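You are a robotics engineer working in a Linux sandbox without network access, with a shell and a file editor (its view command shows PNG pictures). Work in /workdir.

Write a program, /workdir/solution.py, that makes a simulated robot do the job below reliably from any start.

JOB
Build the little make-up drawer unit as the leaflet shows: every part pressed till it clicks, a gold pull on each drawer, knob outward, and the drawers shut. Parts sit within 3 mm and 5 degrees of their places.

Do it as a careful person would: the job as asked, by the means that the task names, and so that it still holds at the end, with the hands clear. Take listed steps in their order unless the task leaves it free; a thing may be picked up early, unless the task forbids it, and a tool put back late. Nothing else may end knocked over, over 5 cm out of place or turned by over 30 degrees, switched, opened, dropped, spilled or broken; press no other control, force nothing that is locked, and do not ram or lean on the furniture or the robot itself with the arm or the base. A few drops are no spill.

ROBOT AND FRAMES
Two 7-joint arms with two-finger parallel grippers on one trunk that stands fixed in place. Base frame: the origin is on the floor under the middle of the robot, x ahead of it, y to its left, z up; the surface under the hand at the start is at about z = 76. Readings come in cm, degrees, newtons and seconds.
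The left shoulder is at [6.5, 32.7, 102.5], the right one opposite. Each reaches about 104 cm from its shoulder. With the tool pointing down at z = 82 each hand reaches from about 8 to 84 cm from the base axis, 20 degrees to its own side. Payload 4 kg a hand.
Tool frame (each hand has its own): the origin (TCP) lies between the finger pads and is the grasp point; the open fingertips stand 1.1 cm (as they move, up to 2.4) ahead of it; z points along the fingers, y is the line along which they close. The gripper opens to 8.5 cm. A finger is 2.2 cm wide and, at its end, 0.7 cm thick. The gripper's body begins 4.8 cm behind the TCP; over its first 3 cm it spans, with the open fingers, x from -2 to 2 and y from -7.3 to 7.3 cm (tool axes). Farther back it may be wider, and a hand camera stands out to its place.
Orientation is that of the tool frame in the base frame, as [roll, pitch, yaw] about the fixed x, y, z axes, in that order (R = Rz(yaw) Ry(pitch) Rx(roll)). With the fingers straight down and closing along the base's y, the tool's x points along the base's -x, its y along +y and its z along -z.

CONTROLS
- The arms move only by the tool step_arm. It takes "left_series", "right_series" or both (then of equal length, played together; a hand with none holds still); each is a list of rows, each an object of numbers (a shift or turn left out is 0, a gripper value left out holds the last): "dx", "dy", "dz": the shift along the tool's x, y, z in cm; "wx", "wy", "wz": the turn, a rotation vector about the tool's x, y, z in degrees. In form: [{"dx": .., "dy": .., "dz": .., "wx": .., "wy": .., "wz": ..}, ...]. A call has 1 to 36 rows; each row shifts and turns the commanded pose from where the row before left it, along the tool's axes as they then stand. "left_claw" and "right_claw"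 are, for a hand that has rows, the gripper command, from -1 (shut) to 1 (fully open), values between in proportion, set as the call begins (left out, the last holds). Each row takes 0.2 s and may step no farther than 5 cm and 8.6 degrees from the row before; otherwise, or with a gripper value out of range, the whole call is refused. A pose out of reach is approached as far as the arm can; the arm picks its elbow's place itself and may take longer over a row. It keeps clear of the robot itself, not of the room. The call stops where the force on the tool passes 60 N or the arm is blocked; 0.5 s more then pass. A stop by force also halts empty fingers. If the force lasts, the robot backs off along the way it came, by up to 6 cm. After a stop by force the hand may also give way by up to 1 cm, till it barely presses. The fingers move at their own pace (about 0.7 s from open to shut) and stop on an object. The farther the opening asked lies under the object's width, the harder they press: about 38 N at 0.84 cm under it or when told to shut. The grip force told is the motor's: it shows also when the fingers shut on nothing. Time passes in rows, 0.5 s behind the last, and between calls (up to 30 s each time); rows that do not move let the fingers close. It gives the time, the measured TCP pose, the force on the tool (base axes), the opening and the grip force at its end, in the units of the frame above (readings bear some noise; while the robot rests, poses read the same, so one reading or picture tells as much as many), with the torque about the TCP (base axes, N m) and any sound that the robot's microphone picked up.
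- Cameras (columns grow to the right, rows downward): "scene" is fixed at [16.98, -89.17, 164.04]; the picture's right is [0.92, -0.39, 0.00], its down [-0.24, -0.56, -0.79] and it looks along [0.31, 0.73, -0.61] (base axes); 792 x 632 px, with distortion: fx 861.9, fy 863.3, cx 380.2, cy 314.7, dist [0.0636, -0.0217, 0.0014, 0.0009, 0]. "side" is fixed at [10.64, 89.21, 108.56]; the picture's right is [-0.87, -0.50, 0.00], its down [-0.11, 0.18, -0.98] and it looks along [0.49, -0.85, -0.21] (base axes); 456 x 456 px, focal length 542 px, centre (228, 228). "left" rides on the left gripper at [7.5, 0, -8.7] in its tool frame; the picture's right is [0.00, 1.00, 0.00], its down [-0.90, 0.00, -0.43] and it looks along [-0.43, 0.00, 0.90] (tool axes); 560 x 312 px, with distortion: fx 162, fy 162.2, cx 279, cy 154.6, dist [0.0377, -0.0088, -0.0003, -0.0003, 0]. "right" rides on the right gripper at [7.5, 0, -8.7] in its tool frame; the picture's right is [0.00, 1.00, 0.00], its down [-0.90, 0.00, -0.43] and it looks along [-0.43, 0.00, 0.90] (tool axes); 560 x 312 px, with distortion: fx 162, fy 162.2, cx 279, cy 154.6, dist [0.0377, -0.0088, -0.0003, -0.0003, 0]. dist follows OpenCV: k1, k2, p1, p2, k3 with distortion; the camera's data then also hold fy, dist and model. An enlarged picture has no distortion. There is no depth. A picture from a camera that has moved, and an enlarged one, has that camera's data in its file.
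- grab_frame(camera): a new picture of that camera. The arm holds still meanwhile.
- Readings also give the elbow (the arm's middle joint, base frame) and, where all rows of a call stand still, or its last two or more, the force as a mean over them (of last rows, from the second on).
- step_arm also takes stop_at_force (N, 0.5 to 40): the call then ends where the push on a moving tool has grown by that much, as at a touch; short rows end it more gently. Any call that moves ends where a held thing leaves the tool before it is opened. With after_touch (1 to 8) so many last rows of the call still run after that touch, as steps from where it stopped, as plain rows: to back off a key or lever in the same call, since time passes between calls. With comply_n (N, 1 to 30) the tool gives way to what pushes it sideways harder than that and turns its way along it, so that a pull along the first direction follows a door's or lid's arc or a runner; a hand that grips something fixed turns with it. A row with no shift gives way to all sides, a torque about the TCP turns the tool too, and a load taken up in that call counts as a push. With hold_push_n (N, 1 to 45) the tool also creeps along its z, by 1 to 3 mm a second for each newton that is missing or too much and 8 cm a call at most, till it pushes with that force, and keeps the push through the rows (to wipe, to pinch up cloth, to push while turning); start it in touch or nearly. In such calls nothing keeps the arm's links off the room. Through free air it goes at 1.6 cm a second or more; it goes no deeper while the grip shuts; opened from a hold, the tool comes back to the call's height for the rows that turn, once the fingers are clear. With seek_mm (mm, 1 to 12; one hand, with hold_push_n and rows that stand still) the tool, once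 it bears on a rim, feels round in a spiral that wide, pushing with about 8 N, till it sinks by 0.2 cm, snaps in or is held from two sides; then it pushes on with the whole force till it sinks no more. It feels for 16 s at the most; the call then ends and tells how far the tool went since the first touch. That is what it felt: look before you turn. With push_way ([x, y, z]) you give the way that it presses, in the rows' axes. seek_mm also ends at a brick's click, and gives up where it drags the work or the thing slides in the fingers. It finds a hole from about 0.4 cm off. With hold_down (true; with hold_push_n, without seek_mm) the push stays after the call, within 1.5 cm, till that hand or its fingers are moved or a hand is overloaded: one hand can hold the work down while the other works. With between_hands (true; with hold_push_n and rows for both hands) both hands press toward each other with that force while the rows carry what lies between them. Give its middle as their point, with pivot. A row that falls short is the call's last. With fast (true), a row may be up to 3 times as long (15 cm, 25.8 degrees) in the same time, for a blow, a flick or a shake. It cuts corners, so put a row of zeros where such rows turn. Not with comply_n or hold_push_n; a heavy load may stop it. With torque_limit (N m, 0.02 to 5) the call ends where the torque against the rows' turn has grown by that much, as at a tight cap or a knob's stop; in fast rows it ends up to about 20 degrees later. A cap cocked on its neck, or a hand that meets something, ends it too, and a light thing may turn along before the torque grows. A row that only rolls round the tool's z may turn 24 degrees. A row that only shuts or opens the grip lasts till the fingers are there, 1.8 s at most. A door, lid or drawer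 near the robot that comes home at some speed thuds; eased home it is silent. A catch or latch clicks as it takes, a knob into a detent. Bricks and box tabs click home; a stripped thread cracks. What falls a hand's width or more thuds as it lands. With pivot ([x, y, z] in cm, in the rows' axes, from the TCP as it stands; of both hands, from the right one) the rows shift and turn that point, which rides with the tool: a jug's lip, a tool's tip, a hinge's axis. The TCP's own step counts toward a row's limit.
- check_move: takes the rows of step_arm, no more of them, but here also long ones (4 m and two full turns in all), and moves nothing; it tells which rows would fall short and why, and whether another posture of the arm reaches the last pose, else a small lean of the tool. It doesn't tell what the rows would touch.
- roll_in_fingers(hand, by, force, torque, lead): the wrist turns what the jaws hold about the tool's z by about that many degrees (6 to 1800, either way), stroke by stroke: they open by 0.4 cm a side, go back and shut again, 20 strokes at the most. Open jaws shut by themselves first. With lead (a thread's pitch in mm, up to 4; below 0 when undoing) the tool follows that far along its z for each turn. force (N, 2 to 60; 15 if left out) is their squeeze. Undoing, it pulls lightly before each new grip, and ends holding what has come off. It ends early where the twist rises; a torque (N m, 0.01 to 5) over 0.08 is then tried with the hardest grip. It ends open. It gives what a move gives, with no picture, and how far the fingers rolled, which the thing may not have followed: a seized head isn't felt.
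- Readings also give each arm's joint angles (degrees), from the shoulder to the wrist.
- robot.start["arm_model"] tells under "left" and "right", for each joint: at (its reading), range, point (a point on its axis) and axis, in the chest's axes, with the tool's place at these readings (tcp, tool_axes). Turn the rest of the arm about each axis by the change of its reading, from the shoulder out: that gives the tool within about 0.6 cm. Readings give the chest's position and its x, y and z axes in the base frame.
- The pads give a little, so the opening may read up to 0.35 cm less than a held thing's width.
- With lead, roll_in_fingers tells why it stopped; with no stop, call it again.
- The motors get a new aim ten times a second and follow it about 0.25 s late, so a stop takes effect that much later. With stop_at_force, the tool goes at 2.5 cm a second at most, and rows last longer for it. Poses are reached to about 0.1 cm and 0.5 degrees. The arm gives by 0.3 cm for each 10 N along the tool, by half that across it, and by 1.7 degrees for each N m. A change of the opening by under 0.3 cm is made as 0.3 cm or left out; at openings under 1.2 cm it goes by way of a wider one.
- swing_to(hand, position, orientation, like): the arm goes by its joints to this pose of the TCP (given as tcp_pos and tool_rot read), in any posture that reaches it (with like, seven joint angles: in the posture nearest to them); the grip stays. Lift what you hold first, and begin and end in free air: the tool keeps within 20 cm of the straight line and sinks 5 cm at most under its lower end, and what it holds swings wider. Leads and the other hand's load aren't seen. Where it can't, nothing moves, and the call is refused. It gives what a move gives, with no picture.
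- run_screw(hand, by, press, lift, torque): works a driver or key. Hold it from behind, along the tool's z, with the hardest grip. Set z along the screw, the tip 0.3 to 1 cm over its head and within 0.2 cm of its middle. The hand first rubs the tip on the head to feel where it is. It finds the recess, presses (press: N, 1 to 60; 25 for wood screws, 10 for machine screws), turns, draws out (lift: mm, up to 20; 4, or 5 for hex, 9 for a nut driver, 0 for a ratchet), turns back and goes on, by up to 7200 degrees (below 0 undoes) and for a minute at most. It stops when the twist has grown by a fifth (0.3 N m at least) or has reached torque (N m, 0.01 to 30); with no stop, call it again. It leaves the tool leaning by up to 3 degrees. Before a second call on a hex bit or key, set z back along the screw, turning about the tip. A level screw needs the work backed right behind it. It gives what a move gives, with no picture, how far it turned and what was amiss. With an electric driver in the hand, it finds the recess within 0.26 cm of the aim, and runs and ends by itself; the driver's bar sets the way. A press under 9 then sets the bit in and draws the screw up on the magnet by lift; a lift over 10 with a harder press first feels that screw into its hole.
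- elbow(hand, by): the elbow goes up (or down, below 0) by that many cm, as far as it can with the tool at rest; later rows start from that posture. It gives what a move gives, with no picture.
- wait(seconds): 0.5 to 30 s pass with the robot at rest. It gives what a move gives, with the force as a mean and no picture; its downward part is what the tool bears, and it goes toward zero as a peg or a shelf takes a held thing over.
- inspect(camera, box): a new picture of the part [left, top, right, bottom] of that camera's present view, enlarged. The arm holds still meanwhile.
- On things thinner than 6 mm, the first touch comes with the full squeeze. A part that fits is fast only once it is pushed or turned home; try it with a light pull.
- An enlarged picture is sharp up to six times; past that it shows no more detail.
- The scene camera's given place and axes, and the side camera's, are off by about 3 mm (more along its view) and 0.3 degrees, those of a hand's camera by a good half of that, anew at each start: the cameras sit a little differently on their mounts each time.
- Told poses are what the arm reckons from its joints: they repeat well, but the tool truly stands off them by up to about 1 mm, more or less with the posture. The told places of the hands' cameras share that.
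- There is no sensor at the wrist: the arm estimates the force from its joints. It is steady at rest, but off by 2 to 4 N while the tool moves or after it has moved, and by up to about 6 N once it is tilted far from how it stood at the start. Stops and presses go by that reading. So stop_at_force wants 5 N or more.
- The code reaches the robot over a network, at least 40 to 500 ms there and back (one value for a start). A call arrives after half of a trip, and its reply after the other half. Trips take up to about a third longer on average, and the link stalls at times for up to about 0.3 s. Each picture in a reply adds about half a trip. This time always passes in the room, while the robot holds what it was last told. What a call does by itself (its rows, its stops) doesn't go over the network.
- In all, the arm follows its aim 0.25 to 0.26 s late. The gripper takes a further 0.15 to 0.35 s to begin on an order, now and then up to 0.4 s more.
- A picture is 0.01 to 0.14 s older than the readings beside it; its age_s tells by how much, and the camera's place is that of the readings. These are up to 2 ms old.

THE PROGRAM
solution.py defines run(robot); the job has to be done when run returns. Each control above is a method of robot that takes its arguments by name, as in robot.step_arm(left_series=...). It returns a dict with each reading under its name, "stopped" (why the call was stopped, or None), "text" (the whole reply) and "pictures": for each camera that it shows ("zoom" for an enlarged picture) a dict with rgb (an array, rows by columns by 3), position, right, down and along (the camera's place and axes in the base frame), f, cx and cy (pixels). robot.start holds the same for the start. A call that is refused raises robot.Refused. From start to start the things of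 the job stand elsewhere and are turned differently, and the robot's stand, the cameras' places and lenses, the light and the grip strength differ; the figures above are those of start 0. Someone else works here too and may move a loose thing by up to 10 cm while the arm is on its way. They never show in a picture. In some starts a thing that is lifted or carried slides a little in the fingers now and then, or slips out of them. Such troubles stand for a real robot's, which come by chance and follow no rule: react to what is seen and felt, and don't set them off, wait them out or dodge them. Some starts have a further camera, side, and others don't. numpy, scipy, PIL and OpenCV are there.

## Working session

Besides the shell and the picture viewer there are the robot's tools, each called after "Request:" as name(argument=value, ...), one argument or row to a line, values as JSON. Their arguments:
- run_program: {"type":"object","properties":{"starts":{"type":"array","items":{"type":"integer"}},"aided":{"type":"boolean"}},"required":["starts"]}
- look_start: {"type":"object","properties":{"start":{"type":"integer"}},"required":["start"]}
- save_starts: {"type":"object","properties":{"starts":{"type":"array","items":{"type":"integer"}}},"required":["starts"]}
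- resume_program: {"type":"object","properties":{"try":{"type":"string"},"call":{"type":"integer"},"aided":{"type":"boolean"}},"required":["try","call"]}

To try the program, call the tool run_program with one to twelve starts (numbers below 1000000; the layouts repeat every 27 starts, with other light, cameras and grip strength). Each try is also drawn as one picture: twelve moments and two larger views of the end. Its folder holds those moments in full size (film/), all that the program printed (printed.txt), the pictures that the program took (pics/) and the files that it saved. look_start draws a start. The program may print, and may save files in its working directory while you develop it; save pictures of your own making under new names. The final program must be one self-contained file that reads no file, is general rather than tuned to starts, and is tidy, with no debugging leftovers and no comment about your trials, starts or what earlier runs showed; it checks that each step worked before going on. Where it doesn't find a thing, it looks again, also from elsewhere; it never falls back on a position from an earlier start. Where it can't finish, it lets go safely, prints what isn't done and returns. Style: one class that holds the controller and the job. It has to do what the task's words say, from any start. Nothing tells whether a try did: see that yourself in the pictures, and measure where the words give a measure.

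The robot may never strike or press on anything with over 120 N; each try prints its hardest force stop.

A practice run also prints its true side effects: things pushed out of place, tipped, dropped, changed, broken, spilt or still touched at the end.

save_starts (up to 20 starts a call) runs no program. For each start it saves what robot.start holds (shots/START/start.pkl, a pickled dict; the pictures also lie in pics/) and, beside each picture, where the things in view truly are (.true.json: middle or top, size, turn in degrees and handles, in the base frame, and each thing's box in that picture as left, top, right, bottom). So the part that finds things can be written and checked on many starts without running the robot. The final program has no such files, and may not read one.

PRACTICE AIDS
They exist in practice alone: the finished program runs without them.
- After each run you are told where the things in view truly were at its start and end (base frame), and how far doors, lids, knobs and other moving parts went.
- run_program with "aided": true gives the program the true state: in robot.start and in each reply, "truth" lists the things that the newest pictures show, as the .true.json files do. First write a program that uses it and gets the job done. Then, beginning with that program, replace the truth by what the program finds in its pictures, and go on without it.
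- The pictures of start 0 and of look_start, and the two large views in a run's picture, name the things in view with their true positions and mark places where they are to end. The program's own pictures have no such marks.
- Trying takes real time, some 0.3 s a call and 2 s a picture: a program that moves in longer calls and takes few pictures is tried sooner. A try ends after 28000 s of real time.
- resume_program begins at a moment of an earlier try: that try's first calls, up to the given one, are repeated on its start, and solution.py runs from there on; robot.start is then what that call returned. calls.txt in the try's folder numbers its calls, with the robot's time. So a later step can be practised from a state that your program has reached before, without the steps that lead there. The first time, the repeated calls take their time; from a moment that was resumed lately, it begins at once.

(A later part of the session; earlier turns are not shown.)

```bash
cd /workdir && cat src/c_find.py
```

```text
# ---------------------------------------------------------------- finding parts from above

CELL = 0.2
PLAN = np.dstack(np.meshgrid(np.arange(36, 90, CELL), np.arange(-62, 62, CELL), indexing='ij'))
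RIM_HEIGHTS = {'plinth': 1.6, 'tray': 3.2, 'drawer': 3.0}


def laid_flat(view, z):
    """A view's tones as they lie on the level plane at z, and which cells of that plane the view takes in."""
    pixels = project(view, np.dstack([PLAN, np.full(PLAN.shape[:2], z)])).astype(np.float32)
    return (cv2.remap(view.tones, pixels, None, cv2.INTER_LINEAR, borderMode=cv2.BORDER_REPLICATE),
            ((pixels > 3) & (pixels < view.size - 4)).all(-1))


def overhead(views, z, feature):
    """The mean of a feature of the tones on the plane at z; the view from most nearly above counts most."""
    total = weight = 0
    for view in views:
        tones, inside = laid_flat(view, z)
        share = inside / np.sum((PLAN - view.eye[:2]) ** 2 + 15 ** 2, -1) ** 2
        total, weight = total + share * feature(tones), weight + share
    return total / np.maximum(weight, 1e-20)


def woodenness(tones):
    redness, yellowness = tones[..., 1], tones[..., 2]
    return (yellowness > 0.22) & (redness > 0.05) & (redness < 1.1 * yellowness)


def goldenness(tones):
    return tones[..., 2] - 0.5 * np.abs(tones[..., 1] - 0.2)


def edge_field(tones):
    """Edges as complex numbers: their length (0 to 1) tells the contrast, their angle twice the normal's."""
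    slopes = cv2.Sobel(tones, cv2.CV_32F, 0, 1, scale=1 / 8) + 1j * cv2.Sobel(tones, cv2.CV_32F, 1, 0, scale=1 / 8)
    field = np.sum(slopes ** 2, -1)
    return field / (np.abs(field) + 0.025 ** 2)


def peaks(scores, apart, count):
    """The cells of the highest local maxima."""
    cells = np.argwhere(scores == ndimage.maximum_filter(scores, int(2 * apart / CELL)))
    return [tuple(cell) for cell in cells[np.argsort(-scores[tuple(cells.T)])[:count]]]


def find_board(views, z):
    """The pose of the board's outline that takes in the most wood."""
    wood, best = overhead(views, z, woodenness).astype(np.float32), (-1, None)
    for yaw in range(-10, 11):
        kernel = np.zeros((241, 451), np.float32)
        corners = carry(turn(z=yaw), SHAPES['board'].corners)[:, 1::-1] / CELL + (225, 120)
        cv2.fillConvexPoly(kernel, cv2.convexHull(np.rint(corners).astype(np.int32)), 1)
        scores = cv2.filter2D(wood, -1, kernel, borderType=cv2.BORDER_CONSTANT)
        best = max(best, (scores.max(), shift(*PLAN[peaks(scores, 5, 1)[0]], z) @ turn(z=yaw)), key=first_of)
    return best[1]


def find_rims(views, kind, z):
    """Poses, up to half a turn, at which the rim of a kind of part lies best on edges in the views."""
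    shape = SHAPES[kind]
    on_rim = np.abs(shape.points[:, 2] - RIM_HEIGHTS[kind]) + np.abs(shape.tangents[:, 2]) < 0.01
    field = ndimage.gaussian_filter(overhead(views, z + RIM_HEIGHTS[kind], edge_field), 0.15 / CELL).astype(np.complex64)
    yaws, scores = np.arange(-90, 90, 3), []
    for yaw in yaws:
        cells = np.rint(carry(turn(z=yaw), shape.points[on_rim])[:, :2] / CELL).astype(int) + 50
        along = carry(turn(z=yaw), shape.tangents[on_rim])
        kernel = np.zeros((101, 101), np.complex64)
        np.add.at(kernel, tuple(cells.T), -(along[:, 0] + 1j * along[:, 1]) ** 2)
        scores.append(sum(cv2.filter2D(part(field), -1, part(kernel)) for part in (np.real, np.imag)))
    best = np.argmax(scores, 0)
    return [shift(*PLAN[cell], z) @ turn(z=yaws[best[cell]]) for cell in peaks(np.max(scores, 0), 3, 14)]


def find_gold(views, z):
    """The places of the most golden spots. A pull may glare in one view, so the best view counts most."""
    maps = [ndimage.gaussian_filter(goldenness(tones) * inside, 0.6 / CELL)
            for tones, inside in (laid_flat(view, z + 0.8) for view in views)]
    scores = np.max(maps, 0) + ndimage.gaussian_filter(overhead(views, z + 0.8, goldenness), 0.6 / CELL) / 2
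    return [shift(*PLAN[cell], z + 0.8) for cell in peaks(scores, 1.6, 14)]


def notch_contrast(views, pose):
    """How much the middle of a drawer's front wall stands out from the wall on either side of it."""
    across, total = np.linspace(-2, 2, 41), 0.0
    flanks = np.abs(across) > 0.95
    for view, z in itertools.product(views, (3.0, 2.6, 2.2, 1.8)):
        pixels = project(view, carry(pose, [(-4.55, y, z) for y in across])).astype(np.float32)
        tones = cv2.remap(view.tones, pixels[None], None, cv2.INTER_LINEAR, borderMode=cv2.BORDER_REPLICATE)[0]
        slope, mean = np.polyfit(across[flanks], tones[flanks], 1)
        unevenness = np.linalg.norm(tones - mean - np.outer(across, slope), axis=1)
        middle, beside = unevenness[np.abs(across) < 0.7].mean(), unevenness[flanks].mean()
        total += max(0, middle - 2 * beside) / (middle + 0.03)
    return total / len(views)


def way_out(spot, board):
    """The way from the board's inner part to a spot, in the board's frame."""
    place, inner = carry(inverse(board), place_of(spot))[:2], SHAPES['board'].bounds[:2, 1] - 1.5
    return np.append(place - np.clip(place, -inner, inner), 0)


def resting_poses(spot, board):
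    """The ways in which a pull may lie at a spot: on any face, on the board, on the table or tipped between them."""
    (x, y, _), outward = carry(inverse(board), place_of(spot)), way_out(spot, board)
    out = np.linalg.norm(outward)
    grounds = ([shift(x, y)] * int(out < 2.2) + [shift(x, y, -0.9)] * int(out > 2.0)
               + [shift(x, y, -0.25) @ turn(*30 * np.cross((0, 0, 1), unit(outward)))] * int(0.8 < out < 3.2))
    faces = [(0.8, np.eye(4), 360), (1.2, turn(x=90), 360), (1.075, turn(y=90), 180), (1.075, turn(y=-90), 180)]
    return [shift(z=height) @ board @ ground @ turn(z=yaw) @ face
            for ground in grounds for height, face, circle in faces for yaw in range(0, circle, 20)]


# ---------------------------------------------------------------- finding fallen parts

# Redness and yellowness, less those of the board's wood.
PAINTS = {'wood': (0, 0), 'grey': (-0.18, -0.27), 'cream': (-0.11, -0.17), 'pink': (0.12, -0.2), 'purple': (0.05, -0.44)}
PAINTED = {'side': 'purple', 'divider': 'purple', 'drawer': 'pink', 'tray': 'cream', 'back': 'cream', 'plinth': 'cream'}


def paint_rays(view, paint, poses):
    """Rays through a view: their eyes, ways, and depths to the known things; and their votes, which are
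    1 where they show the paint and no known thing accounts for it, and -1 where they show another."""
    pixels = np.dstack(np.meshgrid(*(np.arange(1, size, 3) for size in view.size))).reshape(-1, 2)
    ways = unit(np.column_stack([(pixels - view.centre) / view.f, np.ones(len(pixels))]) @ view.axes)
    table = np.array([depths(view.eye, ways, shape_of(name).boxes, pose) for name, pose in poses.items()])
    kinds = np.array([kind_of(name) for name in poses])[table.argmin(0)]
    tints = view.tones[pixels[:, 1], pixels[:, 0], 1:]
    tints = tints - np.median(tints[kinds == 'board'], 0)
    shown = np.linalg.norm(tints[:, None] - list(PAINTS.values()), axis=-1).argmin(1) == list(PAINTS).index(paint)
    accounted = np.isin(kinds, ['leaflet', *(kind for kind in PAINTED if PAINTED[kind] == paint)])
    keep = np.isfinite(table.min(0))
    for blocker in view.blockers:
        keep &= np.isinf(depths(view.eye, ways, *blocker))
    return [a[keep] for a in (view.eye + 0 * ways, ways, table.min(0), np.where(shown, ~accounted, -1))]


def find_painted(views, kind, poses):
    """The most upright pose in which a part's bounds cover the largest patch of its paint that is not accounted for."""
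    bounds, draw = SHAPES[kind].bounds, np.random.default_rng(0)
    eyes, ways, limits, votes = map(np.concatenate, zip(*(paint_rays(view, PAINTED[kind], poses) for view in views)))
    spots = eyes + ways * (limits[:, None] - 1.5)
    patches = spots[votes > 0]
    if len(patches) < 50:
        return None
    sample, radius = draw.choice(patches, 500), np.linalg.norm(np.ptp(bounds, axis=1)) / 2
    middle = sample[(np.linalg.norm(sample[:, None] - sample, axis=-1) < radius / 2).sum(1).argmax()]
    near = draw.permutation(np.flatnonzero((np.linalg.norm(spots - middle, axis=1) < radius + 6) & (votes != 0)))
    places = middle + draw.uniform((-3, -3, -2), (3, 3, 4), (1200, 3))
    turns = Rotation.random(1200, random_state=0)
    for step in np.geomspace(1.5, 0.08, 16):
        some, axes = near[:int(250 / step ** 0.8) + 400], turns.as_matrix()
        starts = eyes[some] @ axes - places[:, None] @ axes + bounds.mean(1)
        scores = (entries(starts, ways[some] @ axes, bounds[None]) < limits[some]) @ votes[some]
        parents = np.argsort(-scores)[np.arange(300) % int(3 + 30 * step)]
        change = draw.normal(0, step, (300, 6)) * (np.arange(300) > 30 * step + 3)[:, None]
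        places, turns = places[parents] + change[:, :3], Rotation.from_rotvec(0.2 * change[:, 3:]) * turns[parents]
    size, alike = np.ptp(bounds, axis=1), Rotation.create_group('O')
    alike = alike[np.abs(np.abs(alike.apply(size)) - size).max(1) < 0.3]
    pose = min((turn(*rotvec) for rotvec in (turns[0] * alike).as_rotvec(degrees=True)), key=tilt_of)
    return shift(*places[0]) @ pose @ shift(*-bounds.mean(1))
```

```bash
cd /workdir && sed -n 1,480p src/d_ctrl.py
```

```text
# ---------------------------------------------------------------- the job

SIDE_SEATS = [shift(-0.6, 5.75, 0.6), shift(-0.6, -5.75, 0.6)]
BACK_SEAT = shift(4.55, 0, 0.6)
DRAWER_SEATS = [shift(-0.4, 0, z) for z in (1.6, 5.1, 8.6)]
PULL_SEAT = shift(-5.175, 0, 2.2)
TRAY_SEAT = shift(0, 0, 11.9)
DIVIDER_SEAT = shift(0, 0, 1.3)

# How deep a part goes into its seat, the corner that goes in first, and the way that it is then drawn along.
JOINTS = {'side': Record(force=42, depth=1.0, corner=np.array([-4.5, 0, 0]), way=np.array([-1, 0, 0])),
          'back': Record(force=42, depth=1.0, corner=np.array([0, 6.0, 0]), way=np.array([0, 1, 0])),
          'tray': Record(force=6, depth=0.9, corner=np.array([-5.1, 0, 0]), way=np.array([1, 0, 0])),
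          'divider': Record(force=35, depth=1.9, corner=np.array([5.15, 0, 0]), way=np.array([1, 0, 0])),
          'pull': Record(force=17, depth=1.6, way=np.zeros(3))}
SYMMETRIES = {'side': [HALF_TURN], 'back': [HALF_TURN], 'divider': [HALF_TURN]}

# How far a carried part keeps from other things, and the lanes along the board in which it may go round them.
MARGINS = {'pull': 1.0, 'drawer': 1.5, 'tray': 3.0, 'side': 2.2, 'back': 2.2, 'divider': 2.2}
LANES = (0.5, -3.0, -7.0, -8.5)

# The spaces that a drawer needs in front of the plinth, the back panel behind it, and a hand before a drawer's knob.
APRON = shift(-12.5)
APRON_SPACE = np.reshape([-21.5, -5.7, -6.5, 6.5, -1, 12], (1, 3, 2))
BACK_SPACE = np.reshape([4.6, 6.2, -21, 6.5, 2, 18], (1, 3, 2))
KNOB_SPACE = np.reshape([-9.8, -4.7, -3.4, 3.4, 0.5, 12], (1, 3, 2))

# The kit's board: how high it lies, and where its racks and the leaflet stand on it.
BOARD_HEIGHT = 76.9
RACKED = {'side 1': shift(6.2, -30.4), 'side 2': shift(6.2, -35.9), 'back': shift(7.8, -19.5),
          'divider': shift(-6.2, -33.5)}
FIXTURES = {'board': np.eye(4), 'table': shift(z=-0.9), 'leaflet': shift(13.15, 0, -0.9) @ turn(y=28)}

DRAWERS = ['drawer 1', 'drawer 2', 'drawer 3']
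PARTS = ['plinth', *RACKED, *DRAWERS, 'tray', 'pull 1', 'pull 2', 'pull 3']
MOVABLE = ('drawer', 'tray', 'pull')
SCATTERED = ('plinth', *MOVABLE)
KINDS = (*SCATTERED, 'side', 'back', 'divider')

# How a pull can be set down, the most useful way first.
PULL_STANCES = [np.eye(4), *(shift(z=0.275) @ turn(y=angle) for angle in (90, -90)),
                *(shift(z=0.4) @ turn(x=angle) for angle in (90, -90)), OVER]

STIFFNESS = 14.0
LOOKING = turn(y=-15) @ HALF_TURN @ DOWN
MEETING = shift(48, 0, 106)
READY_JOINTS = [-5, 15, -25, 95, 5, 70, -30]


class DrawerUnitBuilder:
    """Moves the two arms, keeps track of where the parts are, and builds the unit.

    One hand works at a time while the other waits beside the unit and lends its camera. A RuntimeError is a setback:
    the parts are looked for anew and the step is tried again.
    """

    def __init__(self, robot):
        self.robot = robot
        self.readings = dict(robot.start)
        self.lenses = {hand: robot.start['pictures'][hand] for hand in SIDES}
        self.aims = {hand: self.tool(hand) for hand in SIDES}
        self.parks = {hand: shift(38, 44 * side, 110) @ HALF_TURN @ DOWN for hand, side in SIDES.items()}
        self.mounts = {hand: np.zeros(3) for hand in SIDES}
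        self.poses = {}
        self.former = {}
        self.fitted = {}
        self.hand = self.load = self.grip = self.subject = self.origin = None
        self.width = 0.0
        self.clicked = False

    # ------------------------------------------------------------ what is where

    def family(self, name):
        """A part and all that is fitted to it."""
        return [name] + [m for child, (base, _) in self.fitted.items() if base == name for m in self.family(child)]

    def root(self, name):
        return self.root(self.fitted[name][0]) if name in self.fitted else name

    def loose(self, *kinds):
        return [name for name in self.poses if kind_of(name) in kinds and name not in self.fitted]

    def put(self, name, pose):
        self.poses[name] = pose
        for child, (base, seat) in self.fitted.items():
            if base == name:
                self.put(child, pose @ seat)

    def attach(self, name, base, seat):
        self.fitted[name] = base, seat
        self.put(base, self.poses[base])

    def forget(self, name):
        for member in self.family(name):
            self.poses.pop(member, None)

    def doubt(self, name):
        """Has a part looked for anew."""
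        self.former[name] = self.poses[name]
        self.forget(name)

    def bodies(self, name, pose):
        """The boxes and poses of a part's family, were the part at pose."""
        change = pose @ inverse(self.poses[name])
        return [(shape_of(member).boxes, change @ self.poses[member]) for member in self.family(name)]

    def things(self, without=()):
        return [(shape_of(name).boxes, pose) for name, pose in self.poses.items() if name not in without]

    def outline(self, name):
        return np.vstack([carry(self.poses[member], shape_of(member).corners) for member in self.family(name)])

    # ------------------------------------------------------------ moving

    def call(self, control, **arguments):
        reply = getattr(self.robot, control)(**arguments)
        self.readings.update(reply)
        self.clicked |= any(line.startswith('heard') and 'snap' in line for line in reply['text'].splitlines())
        if self.load:
            self.put(self.load, self.tool() @ self.grip)
        return reply

    def tool(self, hand=None):
        hand = hand or self.hand
        pose = shift(*self.readings[hand + '_tcp_pos'])
        pose[:3, :3] = Rotation.from_euler('xyz', self.readings[hand + '_tool_rot'], degrees=True).as_matrix()
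        return pose

    def force(self):
        return np.array(self.readings[self.hand + '_ft_force'])

    def opening(self, hand=None):
        return self.readings[(hand or self.hand) + '_width']

    def path(self, goals, pace=4.0):
        """Poses in short steps through the goals, turning the way round that the wrist allows."""
        poses = [self.aims[self.hand]]
        twist = -SIDES[self.hand] * self.readings[self.hand + '_joint angles'][6]
        for goal in goals:
            start = poses[-1]
            (lean0, heading0), (lean1, heading1) = lean_and_heading(start), lean_and_heading(goal)
            swing, new_twist = wrap(heading1 - heading0), posture(self.hand, goal)[2]
            distance, angle = gap_between(start, goal)
            if angle > 20 or distance > 20:
                swing += 360 * np.round((new_twist - twist - swing) / 360)
                twist = new_twist
            count = max(1, distance / pace, (abs(swing) + np.linalg.norm(lean1 - lean0)) / min(8.4, 4 * pace))
            for t in np.linspace(0, 1, int(np.ceil(count)) + 1)[1:]:
                poses.append(within_reach(self.hand, shift(*(place_of(start) * (1 - t) + place_of(goal) * t))
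                                          @ turn(*(lean0 * (1 - t) + lean1 * t)) @ turn(z=heading0 + swing * t) @ DOWN))
        return poses

    def move(self, *goals, pace=4.0, opening=None, rest=1, **options):
        """Moves the hand through the goals and lets it settle for rest rows. Tells why it stopped short, if it did."""
        hand = self.hand
        poses = self.path(goals, pace)
        poses += poses[-1:] * rest
        if opening is not None:
            options[hand + '_claw'] = float(np.clip(2 * opening / FULL_OPENING - 1, -1, 1))
        for first in range(0, len(poses) - 1, 36):
            part = poses[first:first + 37]
            steps = [inverse(a) @ b for a, b in zip(part, part[1:])]
            rows = [dict(zip(('dx', 'dy', 'dz', 'wx', 'wy', 'wz'), map(float, [*place_of(s), *rotvec_of(s)])))
                    for s in steps]
            reply = self.call('step_arm', **{hand + '_series': rows}, **options)
            short = reply['stopped'] or ('out of reach' in reply['text'] and 'out of reach')
            self.aims[hand] = self.tool() if short else part[-1]
            if self.load and (self.opening() < 0.5 * self.width or 'left the tool' in (short or '')):
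                self.subject, self.load = self.load, None
                raise RuntimeError(f'the {kind_of(self.subject)} slipped out of the fingers')
            if short:
                return short
        return None

    def go(self, *goals, **options):
        """A move that has to arrive."""
        short = self.move(*goals, **{'rest': 2, **options})
        if short:
            raise RuntimeError(f'the {self.hand} hand was stopped on its way ({short})')

    def nudge(self, way, **options):
        return self.move(shift(*way) @ self.aims[self.hand], **{'pace': 0.4, **options})

    def resync(self):
        """In free air: takes up any large gap between the pose thought to be commanded and the measured one."""
        distance, angle = gap_between(self.aims[self.hand], self.tool())
        if distance > 0.2 or angle > 1:
            goal, self.aims[self.hand] = self.aims[self.hand], self.tool()
            self.move(goal, pace=1.5, rest=2)

    def creep(self, poses):
        """Brings the held part to each pose in turn, making up for what the joints' friction left of the step before."""
        lead, twist = np.zeros(3), np.zeros(3)
        for pose in poses:
            goal = pose @ inverse(self.grip)
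            self.move(shift(*place_of(goal) + lead) @ turn(*twist) @ shift(*-place_of(goal)) @ goal, pace=0.5)
            lead += 0.8 * (place_of(goal) - place_of(self.tool()))
            twist += 0.7 * rotvec_of(goal @ inverse(self.tool()))
            self.note('creep', inverse(self.tool() @ self.grip) @ pose)

    def follow(self, start, *poses, pace=0.2):
        """Moves the held part on from start, where creeping has left it, with the same allowance for friction."""
        hold = inverse(start) @ self.aims[self.hand]
        self.move(*(pose @ hold for pose in poses), pace=pace)
        self.note('follow', inverse(poses[-1]) @ self.poses[self.load], self.force())

    def travel(self, goal, opening=None):
        """Goes up, across and down to a pose, no higher than it takes to clear everything."""
        start, load, other = self.aims[self.hand], self.load, OTHER_HAND[self.hand]
        boxes = hand_boxes(max(self.opening(), opening or 0))
        things = self.things(without=self.family(load) if load else ())
        things.append((hand_boxes(self.opening(other)), self.tool(other)))

        def is_clear(tool):
            return ((not load or room(self.bodies(load, tool @ self.grip), things) > MARGINS[kind_of(load)])
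                    and room([(boxes, tool)], things) > (1.0 if load else 1.5) and posture(self.hand, tool)[0] > 28)

        def in_lane(tool, lane):
            board = self.poses['board']
            return shift(*(lane - (inverse(board) @ tool @ self.grip)[0, 3]) * board[:3, 0]) @ tool

        for height in np.arange(min(start[2, 3], goal[2, 3]), 125, 1.0):
            first, last = (shift(z=max(0, height - end[2, 3])) @ end for end in (start, goal))
            if not (is_clear(first) and is_clear(last)):
                continue
            rise = len(self.path([first], 2.0))
            for way in [[], *([in_lane(first, lane), in_lane(last, lane)] for lane in LANES if load)]:
                poses = self.path([first, *way, last], 2.0)[rise:]
                if all(map(is_clear, poses[3::4] + poses)):
                    return self.go(first, *way, last, goal, pace=2.0 if load else 4.0, opening=opening)
        raise RuntimeError(f'the {self.hand} hand finds no free way')

    def park(self):
        self.travel(self.parks[self.hand], 0)
        if abs(self.readings[self.hand + '_joint angles'][0]) > 65:
            self.unwind()

    def unwind(self):
        """Swings the arm to its parking pose, in the posture that leaves its joints the most play."""
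        park = self.parks[self.hand]
        angles = Rotation.from_matrix(park[:3, :3]).as_euler('xyz', degrees=True)
        self.call('swing_to', hand=self.hand, position=place_of(park).tolist(), orientation=angles.tolist(),
                  like=READY_JOINTS)
        self.aims[self.hand] = park

    def use(self, hand):
        if self.hand not in (None, hand):
            self.park()
        self.hand = hand

    # ------------------------------------------------------------ looking

    def look(self, points, margin=1.0, hand=None):
        """An enlarged picture from a hand's camera that shows the points with a margin round them."""
        hand = hand or self.hand
        tool, lens = self.tool(hand), self.lenses[hand]
        local = (carry(inverse(tool), points) - CAMERA_MOUNT) @ CAMERA_AXES.T
        depth = np.maximum(local[:, 2:], 1.0)
        flat = np.vstack([(local[:, :2] - margin) / depth, (local[:, :2] + margin) / depth]).clip(-2, 2)
        size = np.array(lens['rgb'].shape[1::-1], float)
        pixels = np.clip(lens['f'] * flat + (lens['cx'], lens['cy']), 0, size)
        half = size / 2 * np.clip(np.max(np.ptp(pixels, axis=0) / size), 1 / 6, 1)
        middle = np.clip((pixels.min(0) + pixels.max(0)) / 2, half, size - half)
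        reply = self.call('inspect', camera=hand, box=[float(v) for v in (*(middle - half), *(middle + half))])
        picture = reply['pictures']['zoom']
        view = view_of(picture, tool[:3, :3] @ self.mounts[hand])
        mount = np.eye(4)
        mount[:3, :3] = view.axes.T @ CAMERA_AXES
        view.tool = shift(*picture['position']) @ mount @ shift(*-CAMERA_MOUNT)
        other = OTHER_HAND[hand]
        view.blockers = [(hand_boxes(self.opening(hand) + 0.1)[:7] + (-0.05, 0.05), view.tool),
                         (hand_boxes(self.opening(other)) + (-0.1, 0.1), self.tool(other))]
        return view

    def look_at(self, name, margin=1.0, hand=None):
        return self.look(self.outline(name), margin, hand)

    def calibrate(self, station):
        """Finds how the camera sits on its mount, from where it sees the open fingers before changing backgrounds."""
        outline, views = pad_outline(), []
        for heading in (30, -25, 12):
            self.go(station @ turn(z=heading), opening=FULL_OPENING)
            view = self.look(carry(self.tool(), outline.points), 0.6)
            view.blockers = []
            views.append(moved(view, inverse(view.tool)))
        pose, share = fit(views, outline, np.eye(4), (0.2, 0.2, 0.2, 0, 0, 0))
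        self.note('cal', self.hand, -place_of(pose), share)
        if share > 0.7:
            self.mounts[self.hand] = -place_of(pose)

    def measure(self, name, views, spread, pivot=None, tries=2000):
        """Fits a part, with all that is fitted to it, to the views, starting from where it is thought to be."""
        members, pose = self.family(name), self.poses[name]
        shape = joined([shape_of(m) for m in members], [inverse(pose) @ self.poses[m] for m in members])
        found, share = fit(views, shape, pose, spread, pivot, self.things(without=(*members, *FIXTURES)), tries)
        frame = pose if pivot is None else pivot
        if tries >= 2000: self.note('measure', name, len(views), inverse(frame) @ found @ inverse(pose) @ frame, share)
        return found, share

    def accept(self, name, pose, share):
        """Takes over a part's measured pose if the pictures bear it out."""
        if share < 0.42:
            self.subject = name
            raise RuntimeError(f'the {kind_of(name)} is not where it was')
        self.put(name, pose)
        if name == self.load:
            self.grip = inverse(self.tool()) @ pose

    def correct(self, name, views, spread):
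        self.accept(name, *self.measure(name, views, spread, shift(*place_of(self.poses[name]))))

    def measure_load(self, views, doubt):
        """Measures the held part, which may have slid or swivelled between the pads."""
        name, pads = self.load, self.tool() @ shift(z=1.4)
        pose, share = self.measure(name, views, (0.2 * doubt, 0.04, 0.2 * doubt, 0.5, 1.2 * doubt, 0.4), pads)
        for angle in range(-36, 37, 9) if share < 0.55 else ():
            self.put(name, pads @ turn(y=angle) @ inverse(pads) @ self.tool() @ self.grip)
            other_pose, other_share = self.measure(name, views, (0.7, 0.04, 0.7, 0.5, 3, 0.4), pads, 1500)
            if other_share > max(share + 0.03, 0.5):
                pose, share = other_pose, other_share
        self.put(name, self.tool() @ self.grip)
        return pose, share

    def sight(self, base, doubt=1.0, covered=False):
        """Measures the held part and its base with both hands' cameras; a covered base keeps its last measure."""
        name, watcher = self.load, OTHER_HAND[self.hand]
        margin = 0.6 + doubt / 2
        views = [self.look_at(name, margin)]
        if not covered:
            self.correct(base, [self.look_at(base, margin), *views], (0.2 * doubt, 0.2 * doubt, 0.08, 0.3, 0.3, doubt))
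        seen, share = self.measure(base, [self.look_at(base, margin, watcher)], (0.25, 0.25, 0.25, 0.25, 0.25, 0.25))
        if share > 0.5:
            views.append(moved(self.look_at(name, margin, watcher), self.poses[base] @ inverse(seen)))
        self.accept(name, *self.measure_load(views, doubt))

    # ------------------------------------------------------------ finding the parts

    def ready_arms(self):
        for self.hand in SIDES:
            self.unwind()
        for hand, side in SIDES.items():
            self.use(hand)
            self.calibrate(shift(50, 24 * side, 108) @ LOOKING)

    def overview(self, middle, depth, variant):
        """Pictures from above of the strip that runs left and right of middle; each variant from other places."""
        views = []
        for hand in sorted(SIDES, key=lambda h: h != self.hand):
            self.use(hand)
            for y in SIDES[hand] * np.array([10, 31]) + (0, 7, -7)[variant]:
                self.travel(middle @ shift(-9 - 2 * variant, y, 31) @ LOOKING)
                views.append(self.look(carry(middle, [(-depth / 2, y, 0), (depth / 2, y, 0)]), 0))
        return views

    def find_fixtures(self, variant):
        """Finds the board, and with it the racks, the panels in them and the leaflet."""
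        views = self.overview(shift(60, 0, BOARD_HEIGHT), 48, variant)
        board, share = fit(views, SHAPES['board'], find_board(views, BOARD_HEIGHT), (0.4, 0.4, 0.1, 0, 0, 0.5))
        self.note('board', board, share)
        if share < 0.3:
            return
        self.poses.update({name: board @ place for name, place in {**FIXTURES, **RACKED}.items()})
        self.poses.update({'rack ' + name: self.poses[name] @ turn(z=90 * (name == 'back')) for name in RACKED})
        self.parks = {hand: board @ shift(-24, 38 * side, 29) @ turn(x=-20 * side) @ turn(z=70 * side - 180) @ DOWN
                      for hand, side in SIDES.items()}

    def close_views(self, spot, radius, variant):
        """Two pictures of a spot from nearby."""
        x, y, z = spot
        self.use('left' if y > self.poses['board'][1, 3] - 8 else 'right')
        views = []
        for ahead, aside in np.outer((-1, 1), ((3, 6), (-3, 6), (5, 2))[variant]):
            self.travel(shift(np.clip(x, 45, 75) - 9 + ahead, y + aside, max(BOARD_HEIGHT + 22, z + 16)) @ LOOKING)
            views.append(self.look([spot], radius))
        return views

    def is_vacant(self, kind, pose):
        """Whether the known parts leave room for a part at pose. Only a pull may lie inside another part."""
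        things = [(shape_of(n).boxes if kind == 'pull' else shape_of(n).bounds[None], p) for n, p in self.poses.items()
                  if n not in FIXTURES and (kind == 'pull' or kind_of(n) != 'pull')]
        return room([(SHAPES[kind].bounds[None], pose)], things) > -0.9

    def is_covered(self, name, pose):
        """Whether a loose part lies over a part at pose."""
        above = [(shape_of(n).boxes, self.poses[n]) for n in self.loose(*PAINTED) if n != 'plinth'
                 and middle_of(n, self.poses[n])[2] > pose[2, 3] + 0.5]
        return room([(shape_of(name).bounds[None], shift(z=1.5) @ pose)], above) < -0.2

    def best_fit(self, names, views, starts, spread):
        """Which of the named parts fits the views best, from which start. Gives its share, name and pose."""
        def trial(name, start, tries):
            self.put(name, start)
            pose, share = self.measure(name, views, spread, shift(*middle_of(name, start)), tries)
            self.forget(name)
            return share + 0.04 * (len(self.family(name)) - 1), name, pose

        unlike = {len(self.family(name)): name for name in names}.values()
        rough = sorted((trial(name, start, 500) for name in unlike for start in starts), key=first_of)
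        return max((trial(name, pose, 1500) for _, name, pose in rough[-6:]), key=first_of)

    def examine(self, names, spot, variant):
        """Looks closely whether one of the named parts lies at a spot, and how. If so, its pose is kept."""
        kind, board = kind_of(names[0]), self.poses['board']
        views = self.close_views(middle_of(kind, spot), 3.2 if kind == 'pull' else 8.5, variant)

        def search(pose):
            if kind == 'pull':
                return self.best_fit(names, views, resting_poses(pose, board), (0.3, 0.3, 0.2, 4, 4, 6))
            starts = [pose @ turn(z=yaw) for yaw in range(0, 360, 90)] if kind in SCATTERED else [
                shift(z=z) @ pose for z in (0, -0.5, 0.5)]
            return self.best_fit(names, views, starts, (0.3, 0.3, 0.25, 4, 4, 2))

        share, name, pose = found = search(spot)
        if share < 0.8:
            share, name, pose = max(found, search(pose), key=first_of)
        self.note('examined', name, spot, pose, share)
        if share < 0.53 or kind == 'pull' and not self.is_vacant(kind, pose):
            return
        if kind == 'pull':
            pose = self.likelier_way_up(names, pose)
        elif kind == 'drawer' and len(self.family(name)) == 1:
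            front, back = (notch_contrast(views, p) for p in (pose, pose @ HALF_TURN))
            self.note('notch', front, back)
            if abs(front - back) < (0.8, 0.5, 0)[variant]:
                return
            pose = pose if front > back else pose @ HALF_TURN
        self.put(name, pose)

    def likelier_way_up(self, names, pose):
        """A pull looks the same upside down. Its top is taken to be where it was, or else up or off the board."""
        top = 0.3 * (unit(way_out(pose, self.poses['board'])) + (0, 0, 1))
        known = [name for name in names if name in self.former]
        if known:
            top += self.former.pop(min(known, key=lambda n: gap_between(self.former[n], pose)[0]))[:3, 2]
        return pose if pose[:3, 2] @ top > 0 else pose @ OVER

    def missing(self, *kinds):
        return [name for name in PARTS if kind_of(name) in kinds and name not in self.poses]

    def check_parts(self, views, spots):
        """Doubts the loose parts that do not lie where they were."""
        for name in self.loose(*KINDS):
            kind, pose = kind_of(name), self.poses[name]
            if kind == 'plinth' and len(self.family(name)) > 1:
                self.correct(name, views, (0.5, 0.5, 0.05, 0.1, 0.1, 2))
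                continue
            if name in RACKED:
                seen, share = self.measure(name, views, (0.2, 0.2, 0.1, 2, 2, 1), tries=500)
                unmoved = share > 0.45 and gap_between(seen, pose)[1] < 3
            else:
                unmoved = any(np.linalg.norm((pose - spot)[:2, 3]) < (1.6 if kind == 'pull' else 1) and
                              (kind == 'pull' or abs(wrap(2 * (yaw_of(pose) - yaw_of(spot)))) < 12) for spot in spots[kind])
            if not unmoved:
                self.note('lost', name)
                self.doubt(name)

    def find_parts(self, variant):
        """Checks that the loose parts lie where they were, and looks for those that do not."""
        board = self.poses['board']
        views = self.overview(board, 38, variant)
        spots = {kind: find_gold(views, board[2, 3]) if kind == 'pull' else find_rims(views, kind, board[2, 3])
                 for kind in SCATTERED if self.loose(kind) or self.missing(kind)}
        self.check_parts(views, spots)
        for kind in spots:
            near = (spot for spot in spots[kind] if (np.abs((spot - board)[:2, 3]) < (21, 51)).all())
            free = (spot for spot in near if self.is_vacant(kind, spot))
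            for spot in itertools.islice(free, len(self.missing(kind)) + 3):
                if self.missing(kind):
                    self.examine(self.missing(kind), spot, variant)
        for name in self.missing(*PAINTED):
            spot = find_painted(views, kind_of(name), self.poses) if self.missing(kind_of(name)) else None
            if spot is not None:
                self.examine(self.missing(kind_of(name)), spot, variant)
            if name in RACKED and name not in self.poses:
                self.examine([name], board @ RACKED[name], variant)
        for name in self.missing(*KINDS):
            if name in self.former and self.is_covered(name, self.former[name]):
                self.put(name, self.former[name])
```

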